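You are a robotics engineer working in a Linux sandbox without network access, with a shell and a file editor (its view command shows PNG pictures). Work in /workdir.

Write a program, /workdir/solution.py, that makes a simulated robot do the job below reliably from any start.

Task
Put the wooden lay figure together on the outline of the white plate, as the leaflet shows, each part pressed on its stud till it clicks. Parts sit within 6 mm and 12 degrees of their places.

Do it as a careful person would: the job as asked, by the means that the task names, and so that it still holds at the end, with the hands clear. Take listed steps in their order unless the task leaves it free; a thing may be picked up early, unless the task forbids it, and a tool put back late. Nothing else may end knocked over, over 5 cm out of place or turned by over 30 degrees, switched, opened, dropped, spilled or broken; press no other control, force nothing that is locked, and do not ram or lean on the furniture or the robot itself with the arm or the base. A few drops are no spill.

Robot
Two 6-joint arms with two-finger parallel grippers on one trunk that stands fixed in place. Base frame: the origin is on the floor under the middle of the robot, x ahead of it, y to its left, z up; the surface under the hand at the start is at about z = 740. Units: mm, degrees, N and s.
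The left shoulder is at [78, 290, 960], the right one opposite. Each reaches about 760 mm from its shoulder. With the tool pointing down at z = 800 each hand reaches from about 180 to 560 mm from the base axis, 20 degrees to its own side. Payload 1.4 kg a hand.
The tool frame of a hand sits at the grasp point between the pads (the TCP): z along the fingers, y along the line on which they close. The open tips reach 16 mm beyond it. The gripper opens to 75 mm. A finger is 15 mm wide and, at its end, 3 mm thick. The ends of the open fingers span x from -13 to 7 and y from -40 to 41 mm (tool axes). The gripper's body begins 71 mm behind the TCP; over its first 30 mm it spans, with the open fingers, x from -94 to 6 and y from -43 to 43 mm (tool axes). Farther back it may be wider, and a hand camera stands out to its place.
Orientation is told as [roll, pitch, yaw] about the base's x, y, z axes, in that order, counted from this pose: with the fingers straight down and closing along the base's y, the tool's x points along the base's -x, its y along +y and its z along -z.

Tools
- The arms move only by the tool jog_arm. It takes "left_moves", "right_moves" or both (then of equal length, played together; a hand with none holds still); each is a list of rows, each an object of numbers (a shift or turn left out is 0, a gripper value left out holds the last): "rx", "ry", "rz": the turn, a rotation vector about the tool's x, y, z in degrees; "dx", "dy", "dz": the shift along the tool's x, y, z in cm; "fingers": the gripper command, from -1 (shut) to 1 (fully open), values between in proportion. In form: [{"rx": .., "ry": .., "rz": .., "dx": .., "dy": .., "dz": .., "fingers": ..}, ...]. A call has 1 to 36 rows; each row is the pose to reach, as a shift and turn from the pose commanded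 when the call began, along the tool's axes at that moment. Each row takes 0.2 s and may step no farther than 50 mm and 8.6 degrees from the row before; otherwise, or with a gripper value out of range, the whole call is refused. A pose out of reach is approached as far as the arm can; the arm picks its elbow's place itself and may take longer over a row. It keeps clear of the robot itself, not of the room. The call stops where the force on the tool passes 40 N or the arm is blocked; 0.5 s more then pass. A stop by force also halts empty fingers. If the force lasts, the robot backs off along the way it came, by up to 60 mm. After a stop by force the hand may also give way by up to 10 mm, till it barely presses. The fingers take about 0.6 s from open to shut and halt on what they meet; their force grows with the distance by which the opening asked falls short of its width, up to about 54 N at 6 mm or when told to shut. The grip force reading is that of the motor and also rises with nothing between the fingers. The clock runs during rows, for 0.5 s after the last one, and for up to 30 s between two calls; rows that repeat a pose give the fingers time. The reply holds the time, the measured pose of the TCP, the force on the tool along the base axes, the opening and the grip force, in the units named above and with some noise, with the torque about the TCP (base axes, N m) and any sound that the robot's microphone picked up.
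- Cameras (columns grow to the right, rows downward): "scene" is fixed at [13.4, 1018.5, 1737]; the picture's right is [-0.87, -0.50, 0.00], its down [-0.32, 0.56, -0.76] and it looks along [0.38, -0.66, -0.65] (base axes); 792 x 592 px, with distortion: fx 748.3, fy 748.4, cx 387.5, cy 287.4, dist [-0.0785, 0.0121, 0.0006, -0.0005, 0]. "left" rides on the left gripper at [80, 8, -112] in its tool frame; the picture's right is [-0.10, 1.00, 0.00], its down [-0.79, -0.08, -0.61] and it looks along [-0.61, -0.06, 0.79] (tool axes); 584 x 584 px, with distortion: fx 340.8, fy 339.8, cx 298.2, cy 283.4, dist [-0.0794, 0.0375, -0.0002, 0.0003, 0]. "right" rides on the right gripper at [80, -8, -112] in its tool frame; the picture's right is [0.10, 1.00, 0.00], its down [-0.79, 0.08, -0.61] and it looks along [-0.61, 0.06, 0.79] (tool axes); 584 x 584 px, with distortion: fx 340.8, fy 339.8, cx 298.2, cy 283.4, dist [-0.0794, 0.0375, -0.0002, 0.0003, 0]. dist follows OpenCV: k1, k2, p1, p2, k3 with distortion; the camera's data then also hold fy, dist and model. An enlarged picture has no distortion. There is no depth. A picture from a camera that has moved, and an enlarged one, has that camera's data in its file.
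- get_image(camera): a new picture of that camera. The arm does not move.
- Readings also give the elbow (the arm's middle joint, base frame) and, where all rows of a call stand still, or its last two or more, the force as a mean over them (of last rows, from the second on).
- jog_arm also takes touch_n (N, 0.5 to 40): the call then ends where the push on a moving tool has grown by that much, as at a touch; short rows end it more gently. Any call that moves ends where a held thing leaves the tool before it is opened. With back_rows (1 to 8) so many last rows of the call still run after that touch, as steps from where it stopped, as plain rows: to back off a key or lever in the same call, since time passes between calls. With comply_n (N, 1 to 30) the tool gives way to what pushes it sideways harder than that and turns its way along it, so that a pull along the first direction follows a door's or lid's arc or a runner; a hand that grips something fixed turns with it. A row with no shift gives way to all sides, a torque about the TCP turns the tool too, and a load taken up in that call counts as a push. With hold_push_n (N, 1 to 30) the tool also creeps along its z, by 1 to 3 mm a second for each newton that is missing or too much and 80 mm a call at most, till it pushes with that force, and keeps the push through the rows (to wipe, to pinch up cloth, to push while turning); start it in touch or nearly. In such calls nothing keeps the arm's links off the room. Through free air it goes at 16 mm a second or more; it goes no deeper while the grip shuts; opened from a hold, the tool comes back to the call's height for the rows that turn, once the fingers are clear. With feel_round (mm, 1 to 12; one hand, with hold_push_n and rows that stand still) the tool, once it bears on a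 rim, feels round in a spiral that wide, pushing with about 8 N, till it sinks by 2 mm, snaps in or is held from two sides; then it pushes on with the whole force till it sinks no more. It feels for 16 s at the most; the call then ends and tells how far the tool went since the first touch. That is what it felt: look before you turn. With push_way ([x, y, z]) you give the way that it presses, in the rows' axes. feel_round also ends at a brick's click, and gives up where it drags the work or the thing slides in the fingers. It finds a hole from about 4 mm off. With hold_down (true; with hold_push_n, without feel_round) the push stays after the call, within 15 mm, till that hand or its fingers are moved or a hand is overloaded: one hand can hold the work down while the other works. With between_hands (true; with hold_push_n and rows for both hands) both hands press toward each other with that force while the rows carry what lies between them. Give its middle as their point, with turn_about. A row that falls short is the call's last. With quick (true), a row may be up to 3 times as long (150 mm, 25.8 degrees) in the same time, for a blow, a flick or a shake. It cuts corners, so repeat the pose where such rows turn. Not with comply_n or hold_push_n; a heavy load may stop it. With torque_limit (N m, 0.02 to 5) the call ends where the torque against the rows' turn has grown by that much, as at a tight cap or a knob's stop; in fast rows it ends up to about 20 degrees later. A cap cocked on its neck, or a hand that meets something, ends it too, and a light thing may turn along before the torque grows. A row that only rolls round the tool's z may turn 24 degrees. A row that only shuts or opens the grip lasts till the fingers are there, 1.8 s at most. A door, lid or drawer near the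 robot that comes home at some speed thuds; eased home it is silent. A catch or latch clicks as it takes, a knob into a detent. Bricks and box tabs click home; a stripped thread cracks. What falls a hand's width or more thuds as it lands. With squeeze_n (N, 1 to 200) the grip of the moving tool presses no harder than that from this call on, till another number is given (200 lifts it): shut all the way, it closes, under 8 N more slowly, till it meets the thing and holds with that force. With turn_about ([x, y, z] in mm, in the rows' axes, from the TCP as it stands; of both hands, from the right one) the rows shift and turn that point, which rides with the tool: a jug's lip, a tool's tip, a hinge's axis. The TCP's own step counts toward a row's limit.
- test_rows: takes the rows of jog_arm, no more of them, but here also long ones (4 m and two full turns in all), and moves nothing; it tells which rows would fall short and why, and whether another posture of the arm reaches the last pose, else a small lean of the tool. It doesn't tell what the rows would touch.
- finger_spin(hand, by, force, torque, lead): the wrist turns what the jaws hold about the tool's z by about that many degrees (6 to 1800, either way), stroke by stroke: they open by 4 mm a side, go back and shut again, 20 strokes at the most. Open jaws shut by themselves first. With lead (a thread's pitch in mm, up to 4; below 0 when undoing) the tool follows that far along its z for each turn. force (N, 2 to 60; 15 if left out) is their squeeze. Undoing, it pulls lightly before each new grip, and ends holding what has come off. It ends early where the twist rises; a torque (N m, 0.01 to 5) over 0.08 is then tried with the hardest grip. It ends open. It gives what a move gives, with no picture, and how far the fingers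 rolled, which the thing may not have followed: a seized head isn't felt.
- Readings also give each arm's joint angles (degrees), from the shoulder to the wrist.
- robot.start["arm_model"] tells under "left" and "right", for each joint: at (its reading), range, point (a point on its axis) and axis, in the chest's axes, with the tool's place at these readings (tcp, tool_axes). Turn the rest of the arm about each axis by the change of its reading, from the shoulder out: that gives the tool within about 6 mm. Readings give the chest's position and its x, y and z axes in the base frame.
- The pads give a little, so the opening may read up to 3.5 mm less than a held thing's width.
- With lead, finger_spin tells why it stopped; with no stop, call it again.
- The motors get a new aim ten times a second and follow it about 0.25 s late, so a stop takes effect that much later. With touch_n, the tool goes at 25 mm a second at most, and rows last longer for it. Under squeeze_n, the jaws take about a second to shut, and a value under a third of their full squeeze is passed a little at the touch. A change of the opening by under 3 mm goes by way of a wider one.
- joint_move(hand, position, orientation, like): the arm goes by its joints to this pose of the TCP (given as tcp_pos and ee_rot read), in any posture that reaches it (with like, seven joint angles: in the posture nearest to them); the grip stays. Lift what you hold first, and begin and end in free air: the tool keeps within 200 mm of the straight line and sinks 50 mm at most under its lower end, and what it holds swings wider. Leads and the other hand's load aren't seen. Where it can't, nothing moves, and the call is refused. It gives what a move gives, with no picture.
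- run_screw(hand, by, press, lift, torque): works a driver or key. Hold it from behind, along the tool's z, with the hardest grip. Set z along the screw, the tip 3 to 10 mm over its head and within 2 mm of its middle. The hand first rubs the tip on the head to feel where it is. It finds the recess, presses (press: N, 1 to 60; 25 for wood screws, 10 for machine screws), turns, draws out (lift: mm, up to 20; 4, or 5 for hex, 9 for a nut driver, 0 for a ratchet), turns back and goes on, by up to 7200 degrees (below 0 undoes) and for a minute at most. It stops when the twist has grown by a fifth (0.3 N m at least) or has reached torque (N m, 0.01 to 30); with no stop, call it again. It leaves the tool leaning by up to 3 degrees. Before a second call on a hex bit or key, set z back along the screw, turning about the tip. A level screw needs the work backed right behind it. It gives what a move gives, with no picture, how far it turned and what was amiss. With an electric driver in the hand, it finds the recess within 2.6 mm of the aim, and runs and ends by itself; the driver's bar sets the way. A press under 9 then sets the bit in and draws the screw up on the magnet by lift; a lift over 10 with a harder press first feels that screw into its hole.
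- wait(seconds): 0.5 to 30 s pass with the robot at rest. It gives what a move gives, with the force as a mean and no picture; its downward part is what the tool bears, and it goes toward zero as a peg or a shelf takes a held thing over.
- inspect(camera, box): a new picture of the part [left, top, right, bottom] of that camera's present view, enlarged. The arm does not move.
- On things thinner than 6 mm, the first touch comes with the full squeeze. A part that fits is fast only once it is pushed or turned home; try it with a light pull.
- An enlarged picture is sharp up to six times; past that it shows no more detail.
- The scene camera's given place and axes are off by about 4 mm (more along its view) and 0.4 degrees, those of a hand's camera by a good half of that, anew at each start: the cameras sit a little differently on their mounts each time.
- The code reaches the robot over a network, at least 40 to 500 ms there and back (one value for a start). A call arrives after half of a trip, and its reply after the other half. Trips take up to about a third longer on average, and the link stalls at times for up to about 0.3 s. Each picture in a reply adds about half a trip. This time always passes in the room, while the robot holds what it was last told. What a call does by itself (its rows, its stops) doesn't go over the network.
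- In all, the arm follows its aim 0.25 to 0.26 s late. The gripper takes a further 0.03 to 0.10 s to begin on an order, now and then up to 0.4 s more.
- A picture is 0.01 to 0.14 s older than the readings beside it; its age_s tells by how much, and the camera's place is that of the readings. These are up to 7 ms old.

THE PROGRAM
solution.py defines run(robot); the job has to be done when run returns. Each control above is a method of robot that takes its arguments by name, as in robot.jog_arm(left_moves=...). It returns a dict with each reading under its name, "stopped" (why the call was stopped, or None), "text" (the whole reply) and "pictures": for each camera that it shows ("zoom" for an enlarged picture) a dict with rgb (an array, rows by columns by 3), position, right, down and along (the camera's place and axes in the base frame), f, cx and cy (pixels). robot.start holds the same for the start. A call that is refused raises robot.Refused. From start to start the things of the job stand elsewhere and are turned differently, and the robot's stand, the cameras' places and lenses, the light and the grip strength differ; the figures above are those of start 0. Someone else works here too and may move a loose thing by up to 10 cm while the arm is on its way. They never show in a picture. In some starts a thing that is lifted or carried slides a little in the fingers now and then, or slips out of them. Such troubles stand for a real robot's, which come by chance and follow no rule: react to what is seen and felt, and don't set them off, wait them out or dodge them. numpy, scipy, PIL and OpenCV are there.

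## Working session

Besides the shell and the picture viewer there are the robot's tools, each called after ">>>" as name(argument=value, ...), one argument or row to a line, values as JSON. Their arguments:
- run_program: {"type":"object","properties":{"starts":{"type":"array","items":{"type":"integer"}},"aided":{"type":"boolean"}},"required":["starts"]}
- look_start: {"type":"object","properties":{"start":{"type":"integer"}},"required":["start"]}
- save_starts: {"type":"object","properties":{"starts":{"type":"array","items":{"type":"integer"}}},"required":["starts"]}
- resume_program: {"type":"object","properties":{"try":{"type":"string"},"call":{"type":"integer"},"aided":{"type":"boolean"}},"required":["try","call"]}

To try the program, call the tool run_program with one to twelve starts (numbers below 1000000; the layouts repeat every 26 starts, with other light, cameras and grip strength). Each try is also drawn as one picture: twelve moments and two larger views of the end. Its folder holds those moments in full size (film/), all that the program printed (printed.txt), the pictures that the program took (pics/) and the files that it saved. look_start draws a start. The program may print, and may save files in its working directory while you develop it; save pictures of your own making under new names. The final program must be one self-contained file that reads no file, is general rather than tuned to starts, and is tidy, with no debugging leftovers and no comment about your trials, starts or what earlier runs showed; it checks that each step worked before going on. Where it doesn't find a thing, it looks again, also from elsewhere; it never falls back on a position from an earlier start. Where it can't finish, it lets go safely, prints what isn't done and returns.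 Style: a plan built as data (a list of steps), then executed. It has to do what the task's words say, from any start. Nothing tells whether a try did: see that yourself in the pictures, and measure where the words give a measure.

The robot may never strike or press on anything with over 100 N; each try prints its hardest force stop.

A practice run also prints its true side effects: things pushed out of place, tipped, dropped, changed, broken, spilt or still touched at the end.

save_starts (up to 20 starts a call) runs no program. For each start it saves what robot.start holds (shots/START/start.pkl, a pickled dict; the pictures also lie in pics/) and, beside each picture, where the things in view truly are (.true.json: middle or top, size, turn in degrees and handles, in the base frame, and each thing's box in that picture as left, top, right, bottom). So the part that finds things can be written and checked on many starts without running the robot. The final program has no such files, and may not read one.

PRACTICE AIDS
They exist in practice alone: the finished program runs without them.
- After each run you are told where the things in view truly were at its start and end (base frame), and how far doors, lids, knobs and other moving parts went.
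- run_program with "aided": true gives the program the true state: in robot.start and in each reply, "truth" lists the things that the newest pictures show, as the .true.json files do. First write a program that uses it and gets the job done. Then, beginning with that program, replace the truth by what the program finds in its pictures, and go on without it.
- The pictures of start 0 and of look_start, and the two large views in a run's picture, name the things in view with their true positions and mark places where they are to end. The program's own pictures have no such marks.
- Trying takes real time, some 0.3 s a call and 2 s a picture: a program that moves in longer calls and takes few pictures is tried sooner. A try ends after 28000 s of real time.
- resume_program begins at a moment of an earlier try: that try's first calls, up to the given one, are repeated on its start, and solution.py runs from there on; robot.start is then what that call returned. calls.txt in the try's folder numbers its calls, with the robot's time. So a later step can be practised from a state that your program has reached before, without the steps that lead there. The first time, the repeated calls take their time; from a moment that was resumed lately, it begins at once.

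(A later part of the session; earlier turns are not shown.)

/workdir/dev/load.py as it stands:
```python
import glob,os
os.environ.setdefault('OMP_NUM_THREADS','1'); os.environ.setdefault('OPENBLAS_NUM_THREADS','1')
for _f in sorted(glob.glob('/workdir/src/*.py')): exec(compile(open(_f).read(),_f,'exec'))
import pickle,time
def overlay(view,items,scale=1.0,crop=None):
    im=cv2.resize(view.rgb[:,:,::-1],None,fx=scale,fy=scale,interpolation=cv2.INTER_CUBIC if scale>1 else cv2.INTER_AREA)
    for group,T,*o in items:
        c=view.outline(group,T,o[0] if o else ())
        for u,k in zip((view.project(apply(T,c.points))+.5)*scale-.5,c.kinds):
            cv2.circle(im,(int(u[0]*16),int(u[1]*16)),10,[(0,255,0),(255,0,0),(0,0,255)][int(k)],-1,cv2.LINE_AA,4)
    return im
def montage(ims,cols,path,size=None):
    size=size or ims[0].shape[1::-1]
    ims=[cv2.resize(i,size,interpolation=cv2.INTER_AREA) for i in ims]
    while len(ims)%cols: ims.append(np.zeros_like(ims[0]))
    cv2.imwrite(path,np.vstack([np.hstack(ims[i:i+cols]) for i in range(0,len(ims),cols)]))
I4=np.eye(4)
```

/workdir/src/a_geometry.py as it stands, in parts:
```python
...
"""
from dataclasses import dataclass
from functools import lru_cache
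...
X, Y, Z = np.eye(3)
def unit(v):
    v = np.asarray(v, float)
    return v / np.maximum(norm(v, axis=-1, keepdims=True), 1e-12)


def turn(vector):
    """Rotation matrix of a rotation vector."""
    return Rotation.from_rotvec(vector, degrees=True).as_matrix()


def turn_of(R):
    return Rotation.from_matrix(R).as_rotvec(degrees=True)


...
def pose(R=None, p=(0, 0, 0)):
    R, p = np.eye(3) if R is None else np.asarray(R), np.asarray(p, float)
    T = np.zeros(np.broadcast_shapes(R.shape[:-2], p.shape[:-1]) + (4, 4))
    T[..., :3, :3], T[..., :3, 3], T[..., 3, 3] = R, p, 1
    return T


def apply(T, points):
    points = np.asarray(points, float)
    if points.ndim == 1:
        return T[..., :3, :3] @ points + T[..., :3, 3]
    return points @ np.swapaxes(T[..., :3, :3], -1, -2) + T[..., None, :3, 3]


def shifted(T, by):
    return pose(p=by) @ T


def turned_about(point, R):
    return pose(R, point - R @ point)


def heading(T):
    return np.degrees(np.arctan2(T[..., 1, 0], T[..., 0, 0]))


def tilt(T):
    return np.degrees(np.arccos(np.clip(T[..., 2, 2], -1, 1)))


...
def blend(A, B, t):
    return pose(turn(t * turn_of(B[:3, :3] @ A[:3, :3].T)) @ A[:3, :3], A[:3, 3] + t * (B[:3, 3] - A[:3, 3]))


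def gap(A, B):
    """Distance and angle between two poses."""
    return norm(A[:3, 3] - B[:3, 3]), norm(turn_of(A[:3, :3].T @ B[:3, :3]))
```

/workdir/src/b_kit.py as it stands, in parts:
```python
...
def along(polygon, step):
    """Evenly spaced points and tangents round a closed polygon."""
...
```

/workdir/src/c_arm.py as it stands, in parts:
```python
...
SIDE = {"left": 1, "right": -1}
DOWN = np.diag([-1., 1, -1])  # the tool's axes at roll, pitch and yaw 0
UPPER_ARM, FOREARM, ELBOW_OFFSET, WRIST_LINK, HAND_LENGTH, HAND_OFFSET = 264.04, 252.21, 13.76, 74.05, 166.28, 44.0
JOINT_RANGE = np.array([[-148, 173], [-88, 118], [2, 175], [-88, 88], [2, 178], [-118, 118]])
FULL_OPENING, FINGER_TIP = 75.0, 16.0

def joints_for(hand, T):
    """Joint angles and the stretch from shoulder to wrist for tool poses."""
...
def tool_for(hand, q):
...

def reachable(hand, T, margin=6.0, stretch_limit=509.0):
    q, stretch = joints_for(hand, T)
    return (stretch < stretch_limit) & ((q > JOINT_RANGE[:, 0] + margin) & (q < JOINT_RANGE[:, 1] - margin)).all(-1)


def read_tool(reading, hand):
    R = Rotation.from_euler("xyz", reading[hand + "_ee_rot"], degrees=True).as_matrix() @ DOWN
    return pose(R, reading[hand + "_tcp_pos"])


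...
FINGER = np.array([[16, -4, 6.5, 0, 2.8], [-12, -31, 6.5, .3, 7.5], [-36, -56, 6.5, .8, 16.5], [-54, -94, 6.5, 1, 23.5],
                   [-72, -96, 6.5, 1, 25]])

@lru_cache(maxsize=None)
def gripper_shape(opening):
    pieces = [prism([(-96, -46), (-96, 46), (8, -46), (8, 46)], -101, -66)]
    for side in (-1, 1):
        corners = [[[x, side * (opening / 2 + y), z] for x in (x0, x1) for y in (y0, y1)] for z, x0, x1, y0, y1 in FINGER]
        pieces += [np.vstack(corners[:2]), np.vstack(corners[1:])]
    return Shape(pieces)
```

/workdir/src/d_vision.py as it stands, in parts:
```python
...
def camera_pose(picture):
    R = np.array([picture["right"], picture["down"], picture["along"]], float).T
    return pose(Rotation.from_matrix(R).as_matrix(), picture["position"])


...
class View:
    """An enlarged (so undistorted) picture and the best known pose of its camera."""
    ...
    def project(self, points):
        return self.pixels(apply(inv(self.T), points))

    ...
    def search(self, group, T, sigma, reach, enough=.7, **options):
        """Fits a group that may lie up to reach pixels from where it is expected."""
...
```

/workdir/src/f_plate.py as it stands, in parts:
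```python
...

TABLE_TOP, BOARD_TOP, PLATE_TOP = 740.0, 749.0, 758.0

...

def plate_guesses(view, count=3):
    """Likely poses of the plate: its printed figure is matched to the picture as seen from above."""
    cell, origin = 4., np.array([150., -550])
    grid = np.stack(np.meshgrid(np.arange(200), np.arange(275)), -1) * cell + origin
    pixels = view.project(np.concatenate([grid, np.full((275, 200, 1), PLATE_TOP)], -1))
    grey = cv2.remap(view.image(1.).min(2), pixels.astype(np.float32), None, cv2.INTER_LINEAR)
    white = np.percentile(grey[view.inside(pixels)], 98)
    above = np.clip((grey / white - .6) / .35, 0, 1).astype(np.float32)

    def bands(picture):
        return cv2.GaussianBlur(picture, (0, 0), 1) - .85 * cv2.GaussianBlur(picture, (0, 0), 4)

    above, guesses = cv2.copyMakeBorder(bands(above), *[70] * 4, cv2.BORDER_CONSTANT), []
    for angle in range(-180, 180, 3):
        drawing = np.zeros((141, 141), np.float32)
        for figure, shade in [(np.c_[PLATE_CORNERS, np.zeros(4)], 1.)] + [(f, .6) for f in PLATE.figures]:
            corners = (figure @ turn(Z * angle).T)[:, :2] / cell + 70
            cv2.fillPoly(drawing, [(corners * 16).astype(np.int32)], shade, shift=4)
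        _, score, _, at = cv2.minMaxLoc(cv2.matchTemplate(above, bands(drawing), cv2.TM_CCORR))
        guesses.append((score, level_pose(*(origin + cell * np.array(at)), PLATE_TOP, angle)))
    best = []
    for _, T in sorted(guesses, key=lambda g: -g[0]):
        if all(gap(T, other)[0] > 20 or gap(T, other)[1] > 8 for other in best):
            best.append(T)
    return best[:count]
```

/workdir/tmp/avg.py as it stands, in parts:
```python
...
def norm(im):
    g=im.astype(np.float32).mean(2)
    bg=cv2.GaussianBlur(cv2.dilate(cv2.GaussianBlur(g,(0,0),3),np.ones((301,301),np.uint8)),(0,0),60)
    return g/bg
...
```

```bash
cd /workdir; mkdir -p old; cp -r src old/src_v1; cp dev/aid.py old/aid_v1.py; cat > src/e_motion.py <<'E'


# ------------------------------------------------------------------------------------------ moving the arms

WORK_POINT = np.array([480., 0, 800])
TABLE_TOP, BOARD_TOP, PLATE_TOP = 740.0, 749.0, 758.0

# How far an arm's readings may be off: joint offsets, sag under weight, the mounting of the base and of the
# camera, and the play in the joints.
FAULT_SPREAD = np.array([1.2, 1, 1.2, 3, 1.2, 1.5] + [.2] * 6 + [1, 1, 1, 8, 8, 6] + [.3, .3, .3, 1.5, 1.5, 1.5] + [.1] * 6)
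FAULT_SLOTS, PLATE_SLOTS = {"left": slice(0, 30), "right": slice(30, 60)}, slice(60, 63)


def level_pose(x, y, z, angle):
    return pose(turn(np.multiply.outer(angle, Z)), np.stack(np.broadcast_arrays(x, y, z), -1))


def joint_axes(hand, q):
    """A point on each joint's axis, and the axis."""
    s = SIDE[hand]
    R = turn(-s * q[0] * Z)
    points, axes = [np.array([60., 300 * s, 960])], [-s * Z]
    p = points[0] + 20 * R[:, 0]
    for angle, length in ((q[1], UPPER_ARM), (q[2] - ELBOW_OFFSET, FOREARM), (q[3] + ELBOW_OFFSET, WRIST_LINK)):
        points.append(p), axes.append(R[:, 1])
        R = R @ turn(angle * Y)
        p = p + length * R[:, 2]
    return np.array(points + [p, p]), np.array(axes + [-s * R[:, 0], -s * R @ turn(-s * (q[4] - 90) * X)[:, 2]])


def twists(points, axes, at):
    """Turn and shift of the point at, for one degree about each axis."""
    return np.c_[axes, np.radians(np.cross(axes, at - points))].T


def twisted(T, twist):
    return pose(turn(twist[:3]) @ T[:3, :3], T[:3, 3] + twist[3:])


def twist_between(A, B):
    return np.r_[turn_of(B[:3, :3] @ A[:3, :3].T), B[:3, 3] - A[:3, 3]]


class Belief:
    """A Kalman filter for the faults of both arms' readings and for where the plate lies."""

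    def __init__(self):
        self.state, self.spread = np.zeros(63), np.diag(np.r_[FAULT_SPREAD, FAULT_SPREAD, 0, 0, 0] ** 2)
        self.state[[9, 10, 39, 40]] = .55  # the elbow and the wrist sag

    @property
    def plate(self):
        x, y, angle = self.state[PLATE_SLOTS]
        return level_pose(x, y, PLATE_TOP, angle)

    def place_plate(self, T, doubt=0.):
        self.state[PLATE_SLOTS] = *T[:2, 3], heading(T)
        self.spread[PLATE_SLOTS, PLATE_SLOTS] += np.diag([doubt, doubt, doubt / 3]) ** 2

    def learn(self, H, miss, noise):
        gain = self.spread @ H.T @ inv(H @ self.spread @ H.T + noise)
        self.state += gain @ miss
        self.spread = self.spread - gain @ H @ self.spread
        self.spread = (self.spread + self.spread.T) / 2


class Arm:
    """One arm, moved in true poses as far as its fault is known."""

    def __init__(self, robot, hand, belief, sounds):
        self.robot, self.hand, self.belief, self.sounds, self.slots = robot, hand, belief, sounds, FAULT_SLOTS[hand]
        usual = pose(DOWN, WORK_POINT + [0, 150 * SIDE[hand], 0])
        self.usual = twists(*joint_axes(hand, joints_for(hand, usual)[0]), usual[:3, 3])
        self.usual[:3] = 0
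        self.joints = np.zeros(6)
        self.take(robot.start)
        picture = robot.start["pictures"][hand]
        self.mount = inv(self.read) @ camera_pose(picture)
        self.lens = picture["f"], np.array([picture["cx"], picture["cy"]]), picture["rgb"].shape[1]
        self.fingers = np.eye(4)  # the true gripper, in the frame that the camera's given place makes the tool's

    def effects(self, read):
        """How each entry of the fault turns and shifts the tool."""
        points, axes = joint_axes(self.hand, joints_for(self.hand, read)[0])
        tcp = read[:3, 3]
        joints = twists(points, axes, tcp)
        load = (np.cross(tcp - 110 * read[:3, 2] - points, -Z) * axes).sum(1) / 100
        base = np.c_[twists(WORK_POINT, np.eye(3), tcp), np.eye(6)[:, 3:]]
        return np.c_[joints - self.usual, joints * load, base, np.kron(np.eye(2), read[:3, :3]), joints]

    @property
    def tool(self):
        return twisted(self.read, self.effects(self.read) @ self.belief.state[self.slots])

    def reading_for(self, true):
        read = true
        for _ in range(3):
            read = twisted(true, -self.effects(read) @ self.belief.state[self.slots])
        return read

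    def slack(self, T):
        """How far true poses are from the arm's limits, in degrees of a joint or their like."""
        fault = self.belief.state[self.slots]
        base = shifted(turned_about(WORK_POINT, turn(fault[12:15])), fault[15:18] - self.usual[3:] @ fault[:6])
        q, stretch = joints_for(self.hand, inv(base) @ T)
        q = q - fault[:6]
        return np.minimum(np.minimum(q - JOINT_RANGE[:, 0], JOINT_RANGE[:, 1] - q).min(-1), (FULL_STRETCH - stretch) * .7)

    def sight_plate(self, fit):
        """Learns from the plate's pose as it shows from the tool's believed pose; the fit's pivot is the TCP."""
        tool, plate = self.tool, self.belief.plate
        H = np.zeros((6, 63))
        H[:, self.slots] = self.effects(self.read)
        H[:, PLATE_SLOTS] = -np.c_[np.eye(6)[:, 3:5], twists(plate[:3, 3], Z[None], tool[:3, 3])]
        noise = 4 * fit.spread + np.diag([.01, .01, .01, .03, .03, .03]) ** 2
        self.belief.learn(H, twist_between(tool, plate @ inv(fit.T) @ tool), noise)

    def take(self, reply):
        self.reply, self.read, self.width = reply, read_tool(reply, self.hand), reply[self.hand + "_width"]
        self.force = np.array(reply[self.hand + "_wrist_force"])
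        self.listen(reply)
        joints, belief = joints_for(self.hand, self.read)[0], self.belief
        kept, renewed = np.ones(63), np.zeros(63)
        kept[self.slots][24:] = np.exp(-np.abs(joints - self.joints) / 1.5)
        renewed[self.slots] = FAULT_SPREAD ** 2 * (1 - kept[self.slots] ** 2)
        belief.state *= kept
        belief.spread = belief.spread * np.outer(kept, kept) + np.diag(renewed)
        self.joints = joints
        return reply

    def listen(self, reply):
        for line in reply["text"].splitlines():
            if line.startswith("heard"):
                self.sounds += re.findall(r"snap|pop|thud", line)

    def jog(self, path, opening=None, **options):
        """Runs through read poses that lie one row apart; tells whether it came through."""
        for first in range(0, len(path), 36):
            rows, back = [], inv(self.read if first == 0 else path[first - 1])
            for T in path[first:first + 36]:
                step = back @ T
                row = dict(zip(("rx", "ry", "rz", "dx", "dy", "dz"), [*turn_of(step[:3, :3]), *step[:3, 3] / 10]))
                if opening is not None:
                    row["fingers"] = np.clip(opening / FULL_OPENING * 2 - 1, -1, 1)
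                rows.append({key: round(float(value), 4) for key, value in row.items()})
            if self.take(self.robot.jog_arm(**{self.hand + "_moves": rows}, **options))["stopped"]:
                return False
        return True

    def line(self, *targets, pace=35., **options):
        """Moves straight through true poses, at most pace mm to a row."""
        path = [self.read]
        for target in targets:
            start, end = path[-1], self.reading_for(target)
            distance, angle = gap(start, end)
            n = int(max(distance / pace, angle / 8)) + 1
            path += [blend(start, end, (i + 1) / n) for i in range(n)]
        return self.jog(path[1:], **options)

    def nudge(self, by, **options):
        n = int(norm(by) / 20) + 1
        return self.jog([shifted(self.read, np.multiply(by, (i + 1) / n)) for i in range(n)], **options)

    def grip(self, opening, **options):
        return self.jog([self.read] * 2, opening, **options)

    def swing(self, start, end):
        """True poses from start to end with all joints turning evenly."""
        a, b = joints_for(self.hand, start)[0], joints_for(self.hand, end)[0]
        fine = [tool_for(self.hand, a + (b - a) * i / 12) for i in range(13)]
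        steps = np.array([gap(*pair) for pair in zip(fine, fine[1:])])
        n = int(12 * (steps / [42, 7.4]).max()) + 1
        return [tool_for(self.hand, a + (b - a) * i / n) for i in range(1, n)] + [end]

    def viewpoint(self, target, distance, facing=None, row=125):
        """A pose in reach from which the target shows above the fingers, as steeply as may be."""
        f, centre, _ = self.lens
        ray = self.mount[:3, :3] @ unit([0, (row - centre[1]) / f, 1])
        bearing = np.degrees(np.arctan2(target[1] - 300 * SIDE[self.hand], target[0] - 60))
        facing = bearing if facing is None else facing
        yaw, lean = (a.ravel() for a in np.meshgrid(facing + np.arange(-60, 61, 10), np.arange(-10, 61, 5)))
        R = turn(np.outer(yaw, Z)) @ turn(np.outer(-lean, Y)) @ DOWN
        poses = pose(R, target - R @ (distance * ray + self.mount[:3, 3]))
        low = apply(poses, gripper_points(FULL_OPENING))[..., 2].min(-1) < PLATE_TOP + 45
        cost = np.abs(lean + 5) + .5 * np.abs(yaw - facing) + 5 * (14 - self.slack(poses)).clip(0) + 999 * low
        return poses[cost.argmin()]

    def look(self, box=None):
        box = (0, 0, self.lens[2], self.lens[2]) if box is None else box
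        reply = self.robot.inspect(camera=self.hand, box=[int(b) for b in box])
        self.listen(reply)
        picture = reply["pictures"]["zoom"]
        self.read = camera_pose(picture) @ inv(self.mount)
        view = View(picture, self.tool @ self.mount)
        view.blind = [(gripper_shape(round(self.width)), inv(self.mount) @ self.fingers)]
        return view

    def look_at(self, points, margin=12):
        """An enlarged picture that takes in the points."""
        f, centre, size = self.lens
        local = apply(inv(self.tool @ self.mount), points)
        rays = local[:, :2] / np.maximum(local[:, 2:], 20)
        pixels = rays * (1 - .06 * (rays ** 2).sum(1, keepdims=True).clip(0, 2)) * f + centre
        half = np.clip(np.ptp(pixels, axis=0).max() / 2 + margin, size / 12, size / 2)
        middle = np.clip((pixels.min(0) + pixels.max(0)) / 2, half, size - half)
        return self.look([*(middle - half), *(middle + half)])
E
python - <<'E'
import re
s=open('/workdir/src/a_geometry.py').read()
s=s.replace('from dataclasses import dataclass','import re\nfrom dataclasses import dataclass')
open('/workdir/src/a_geometry.py','w').write(s)
s=open('/workdir/src/c_arm.py').read()
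a=s.index('def reachable'); b=s.index('def read_tool')
s=s[:a]+s[b:]
s=s.replace("FULL_OPENING, FINGER_TIP = 75.0, 16.0","FULL_STRETCH, FULL_OPENING, FINGER_TIP = 516.0, 75.0, 16.0")
s+='''

@lru_cache(maxsize=None)
def gripper_points(opening):
    """Points along the edges of the fingers, and with some room to spare round the gripper's body and camera."""
    z = np.r_[16:-12:-2.5, -12:-70:-5]
    x0, x1, y0, y1 = (np.interp(-z, -FINGER[:, 0], FINGER[:, i]) for i in (1, 2, 3, 4))
    spare = np.interp(-z, [0, 60], [0, 4])
    edges = [np.c_[x, side * (opening / 2 + y), z] for side in (-1, 1) for x in (x0 - spare, x1 + spare) for y in (y0, y1 + spare)]
    tips = [[1.2, side * (opening / 2 + y), FINGER_TIP] for side in (-1, 1) for y in FINGER[0, 3:]]
    body = along(np.array([[-100, -49, -64], [10, -49, -64], [10, 49, -64], [-100, 49, -64.]]), 10)[0]
    camera = [[x, y, z] for x in (62, 100) for y in (-30, -10, 10, 30) for z in (-92, -135)]
    wrist = [[x, y, z] for x in (-50, 90) for y in (-48, 0, 48) for z in (-135, -200)]
    return np.vstack(edges + [tips, body, camera, wrist])
'''
open('/workdir/src/c_arm.py','w').write(s)
s=open('/workdir/src/f_plate.py').read()
a=s.index('TABLE_TOP, BOARD'); b=s.index('def plate_guesses')
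s='\n\n'+s[:a]+'\n'+s[b:]
open('/workdir/src/f_plate.py','w').write(s)
E
cat > dev/aid.py <<'E'
from load import *
np.set_printoptions(linewidth=200,suppress=True,precision=1)
def truth_pose(t):
    name={'red handbag':'red bag'}.get(t['name'],t['name']); p=PARTS[name]
    c=p.corners@p.seat[:3,:3].T; mid=(c.min(0)+c.max(0))/2
    R=turn(Z*t['yaw']); return name,pose(R@p.seat[:3,:3],np.array(t['centre'])-R@mid)
def truths(r): return {{'red handbag':'red bag'}.get(t['name'],t['name']):t for t in r.get('truth',[])}
class Spy:
    "wraps the robot: logs stops and sounds, keeps the truth and the last picture"
    def __init__(s,robot): s.r=robot; s.start=robot.start; s.Refused=robot.Refused; s.truth=truths(robot.start); s.n=0; s.t=robot.start.get('t',0)
    def __getattr__(s,k):
        f=getattr(s.r,k)
        def call(**a):
            r=f(**a); s.n+=1; s.last=r; s.t=r.get('t',s.t)
            s.fresh=truths(r); s.truth.update(s.fresh)
            odd=[l for l in r['text'].split('\n') if l.startswith(('heard','stopped')) or 'reach' in l]
            if odd: print('   !! call',s.n,'t',s.t,[o[:110] for o in odd])
            return r
        return call
E
cat > solution.py <<'E'
import sys; sys.path.insert(0,'/workdir/dev')
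from aid import *
def run(robot):
    robot=Spy(robot); B=Belief(); sounds=[]; out={'views':[],'zooms':[],'fingers':[]}
    arms={h:Arm(robot,h,B,sounds) for h in SIDE}
    def go(a,T): a.line(*a.swing(a.tool,T),pace=48)
    def park(a): go(a,pose(DOWN,[250,450*SIDE[a.hand],960]))
    pics=[robot.inspect(camera='scene',box=[0,0,792,592])['pictures']['zoom']]
    for a in arms.values(): park(a)
    pics.append(robot.inspect(camera='scene',box=[0,0,792,592])['pictures']['zoom'])
    fs=[View(p).fit([(PLATE,I4)],T,(.01,.01,3,8,8,.01),(6,4,3,2,2)) for p in pics for T in plate_guesses(View(p))]
    f=max(fs,key=lambda f:f.share); B.place_plate(f.T); print('plate',f.share,B.state[60:]); out['scene']=pics; out['plate']=B.plate
    def sight(a,reach,box=(60,0,520,460),v=None):
        v=v or a.look(box); P=B.plate; t=a.tool
        f=v.search([(PLATE,I4)],P,(4,4,4,12,12,12),reach,pivot=apply(inv(P),t[:3,3]))
        if f.share>.5 and f.seen>200: a.sight_plate(f); v.T=a.tool@a.mount
        print(' ',a.hand,'share %.2f seen %.0f'%(f.share,f.seen),twist_between(t,a.tool)); return v
    for h,a in arms.items():
        s=SIDE[h]; P=B.plate; face=heading(P)+90
        go(a,a.viewpoint(apply(P,[-s*60,0,0]),300,face,170)); sight(a,90)
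        for w in (75,30):
            a.grip(w); v=a.look((150,130,450,430)); out['fingers'].append((h,a.width,robot.last['pictures']['zoom'],a.mount))
        a.grip(75)
        go(a,a.viewpoint(apply(P,[-s*130,-20,0]),220,face-s*30,170)); sight(a,50)
        for X_,Y_ in ((-s*60,-190),(-s*340,-190),(-s*340,30)):
            T=a.viewpoint(apply(P,[X_,Y_,-9]),430,face); go(a,T); print('  view',T[:3,3],tilt(pose(T[:3,:3]@DOWN)).round(),a.slack(T).round())
            v=a.look((0,0,584,584)); pic=robot.last['pictures']['zoom']; v=sight(a,25,v=v); out['views'].append((h,pic,v.T,a.mount,a.width))
            for n,t in list(robot.truth.items()):
                c=np.array(t['centre']); u=v.project(c)
                if 35<u[0]<549 and 25<u[1]<235 and n not in [z[0] for z in out['zooms']]:
                    z=a.look_at(c+np.array([[-45,-45,0],[45,45,0],[45,-45,0],[-45,45,0]]),4); out['zooms'].append((n,robot.last['pictures']['zoom'],z.T))
        park(a)
    out['truth']=robot.truth; print(len(robot.truth),len(out['zooms']),set(PARTS)-{z[0] for z in out['zooms']})
    pickle.dump(out,open('survey.pkl','wb'))
E
python -c "import solution"
```

```text
(no output)
```

>>> run_program(
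  starts=[1,3],
  aided=true,
)

```text
start 1: the program ran to its end; ended at 44 s after 52 calls; force stops 0; side effects: none; picture: runs/015_start1/film.png
truly, at the start (base frame, mm): wooden pelvis middle [456.0, -409.0, 759.0], turned -94.0 degrees; wooden waist middle [404.0, -529.0, 758.0], turned 134.0 degrees; wooden chest middle [591.0, 270.0, 760.0], turned 122.0 degrees; wooden neck middle [289.0, 281.0, 757.0], turned -6.0 degrees; wooden head middle [366.0, 279.0, 760.0], turned 175.0 degrees; pale thigh middle [468.0, 391.0, 750.0], turned -7.0 degrees; pale shin middle [258.0, -96.0, 748.0], turned -93.0 degrees; pale foot middle [276.0, 119.0, 749.0], turned -94.0 degrees; pale upper arm middle [473.0, 271.0, 758.0], turned 148.0 degrees; pale forearm middle [392.0, 185.0, 757.0], turned 23.0 degrees; pale hand middle [352.0, 45.0, 757.0], turned 180.0 degrees; dark thigh middle [352.0, -266.0, 759.0], turned 162.0 degrees; dark shin middle [564.0, -453.0, 758.0], turned 178.0 degrees; dark foot middle [360.0, -145.0, 757.0], turned 164.0 degrees; dark upper arm middle [318.0, -523.0, 758.0], turned 134.0 degrees; dark forearm middle [362.0, -418.0, 757.0], turned 122.0 degrees
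truly, at the end (base frame, mm): wooden pelvis middle [456.0, -409.0, 759.0], turned -94.0 degrees; wooden waist middle [404.0, -529.0, 758.0], turned 134.0 degrees; wooden chest middle [591.0, 270.0, 760.0], turned 122.0 degrees; wooden neck middle [289.0, 281.0, 757.0], turned -6.0 degrees; wooden head middle [366.0, 279.0, 760.0], turned 175.0 degrees; pale thigh middle [468.0, 391.0, 750.0], turned -7.0 degrees; pale shin middle [258.0, -96.0, 748.0], turned -93.0 degrees; pale foot middle [276.0, 119.0, 749.0], turned -94.0 degrees; pale upper arm middle [473.0, 271.0, 758.0], turned 148.0 degrees; pale forearm middle [392.0, 185.0, 757.0], turned 23.0 degrees; pale hand middle [352.0, 45.0, 757.0], turned 180.0 degrees; dark thigh middle [352.0, -266.0, 759.0], turned 162.0 degrees; dark shin middle [564.0, -453.0, 758.0], turned 178.0 degrees; dark foot middle [360.0, -145.0, 757.0], turned 164.0 degrees; dark upper arm middle [318.0, -523.0, 758.0], turned 134.0 degrees; dark forearm middle [362.0, -418.0, 757.0], turned 122.0 degrees
plate 0.6287208366854384 [529.  -92.6 -89.9]
  left share 0.99 seen 3222 [ 3.2  2.8 -1.2  1.3 21.3 -4.4]
  left share 0.98 seen 2546 [ 0.  -0.1  0.3  1.   2.4  0.5]
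  view [ 227.3   10.1 1033.1] 20.0 17.0
  left share 0.92 seen 3340 [-0.  -0.2 -0.1  0.1 -0.8  0.3]
  view [ 218.8  249.4 1033.1] 20.0 13.0
  left share 0.84 seen 3308 [-0.2 -0.3  0.1 -3.4 -0.6 -1.2]
  view [ 438.8  249.8 1033.1] 20.0 22.0
  left share 0.96 seen 1794 [ 0.  -0.1 -0.   0.2 -0.9  0.1]
  right share 1.00 seen 3231 [ 2.1  0.3 -0.5 -3.1  6.7 -1.2]
  right share 0.99 seen 2216 [-0.1 -0.2 -0.2  1.6 -2.3  1.3]
  view [ 221.8 -175.6 1032.5] 20.0 13.0
  right share 0.78 seen 3390 [-0.1 -0.2  0.3 -0.4  1.9  0.2]
  view [ 197.8 -409.9 1021. ] 25.0 15.0
  right share 0.69 seen 2666 [ 0.2 -0.2 -0.2  0.1  0.6 -2.6]
  view [ 441.7 -413.7 1032.5] 20.0 15.0
  right share 0.97 seen 1251 [ 0.1  0.   0.  -1.   0.9 -0.3]
16 16 {'dark hand', 'red bag'}

start 3: the program ran to its end; ended at 52 s after 52 calls; force stops 0; side effects: none; picture: runs/015_start3/film.png
truly, at the start (base frame, mm): wooden pelvis middle [595.0, -421.0, 757.0], turned 93.0 degrees; wooden waist middle [712.0, -249.0, 758.0], turned 138.0 degrees; wooden chest middle [766.0, 380.0, 760.0], turned -159.0 degrees; wooden neck middle [684.0, 470.0, 757.0], turned -19.0 degrees; wooden head middle [459.0, 462.0, 760.0], turned 157.0 degrees; pale thigh middle [508.0, 245.0, 759.0], turned -19.0 degrees; pale shin middle [420.0, -67.0, 749.0], turned 104.0 degrees; pale foot middle [582.0, 512.0, 748.0], turned -8.0 degrees; pale upper arm middle [518.0, 362.0, 758.0], turned 26.0 degrees; pale forearm middle [524.0, 121.0, 757.0], turned -121.0 degrees; pale hand middle [502.0, 195.0, 757.0], turned -180.0 degrees; dark thigh middle [519.0, -165.0, 759.0], turned -8.0 degrees; dark shin middle [502.0, -234.0, 758.0], turned -173.0 degrees; dark foot middle [510.0, 5.0, 757.0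], turned 164.0 degrees; dark upper arm middle [502.0, -55.0, 758.0], turned 141.0 degrees; dark forearm middle [554.0, -324.0, 757.0], turned 168.0 degrees
truly, at the end (base frame, mm): wooden pelvis middle [595.0, -421.0, 757.0], turned 93.0 degrees; wooden waist middle [712.0, -249.0, 758.0], turned 138.0 degrees; wooden chest middle [766.0, 380.0, 760.0], turned -159.0 degrees; wooden neck middle [684.0, 470.0, 757.0], turned -19.0 degrees; wooden head middle [459.0, 462.0, 760.0], turned 157.0 degrees; pale thigh middle [508.0, 245.0, 759.0], turned -19.0 degrees; pale shin middle [420.0, -67.0, 749.0], turned 104.0 degrees; pale foot middle [582.0, 512.0, 748.0], turned -8.0 degrees; pale upper arm middle [518.0, 362.0, 758.0], turned 26.0 degrees; pale forearm middle [524.0, 121.0, 757.0], turned -121.0 degrees; pale hand middle [502.0, 195.0, 757.0], turned -180.0 degrees; dark thigh middle [519.0, -165.0, 759.0], turned -8.0 degrees; dark shin middle [502.0, -234.0, 758.0], turned -173.0 degrees; dark foot middle [510.0, 5.0, 757.0], turned 164.0 degrees; dark upper arm middle [502.0, -55.0, 758.0], turned 141.0 degrees; dark forearm middle [554.0, -324.0, 757.0], turned 168.0 degrees
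plate 0.7522123893805309 [679.1  45.3 -90. ]
  left share 0.99 seen 3024 [ 0.4  3.1  3.9  1.6 -0.7 -7.6]
  left share 0.97 seen 3024 [-0.1  1.   0.4  2.8 -1.6  0.3]
  view [ 368.6  106.8 1032.9] 20.0 19.0
  left share 0.89 seen 3414 [ 0.  -0.2 -0.1 -0.2  0.4  1.7]
  view [ 393.6  386.8 1042.4] 15.0 14.0
  left share 0.88 seen 3164 [ 0.  -0.1  0.2  2.3  2.   1.4]
  view [ 540.9  386.9 1007.7] 30.0 34.0
  left share 0.95 seen 1845 [ 0.  -0.   0.1  0.5  0.3 -0.1]
  right share 0.95 seen 3315 [ 1.5  1.1  0.6 -1.3 -4.5 -4.6]
  right share 0.94 seen 2973 [-0.1 -0.4 -0.2  0.3 -2.9  2.8]
  view [ 345.2  -15.2 1020.8] 25.0 16.0
  right share 0.72 seen 3342 [-0.3  0.1  0.  -2.7  0.5 -3.7]
  view [ 369.6 -295.2 1032.3] 20.0 20.0
  right share 0.72 seen 3224 [ 0.1 -0.2 -0.2  2.4 -1.8  1.3]
  view [ 542.2 -295.1 1007.2] 30.0 29.0
  right share 0.91 seen 1750 [ 0.  -0.   0.   0.7  0.9 -0.3]
16 16 {'red bag', 'dark hand'}
```

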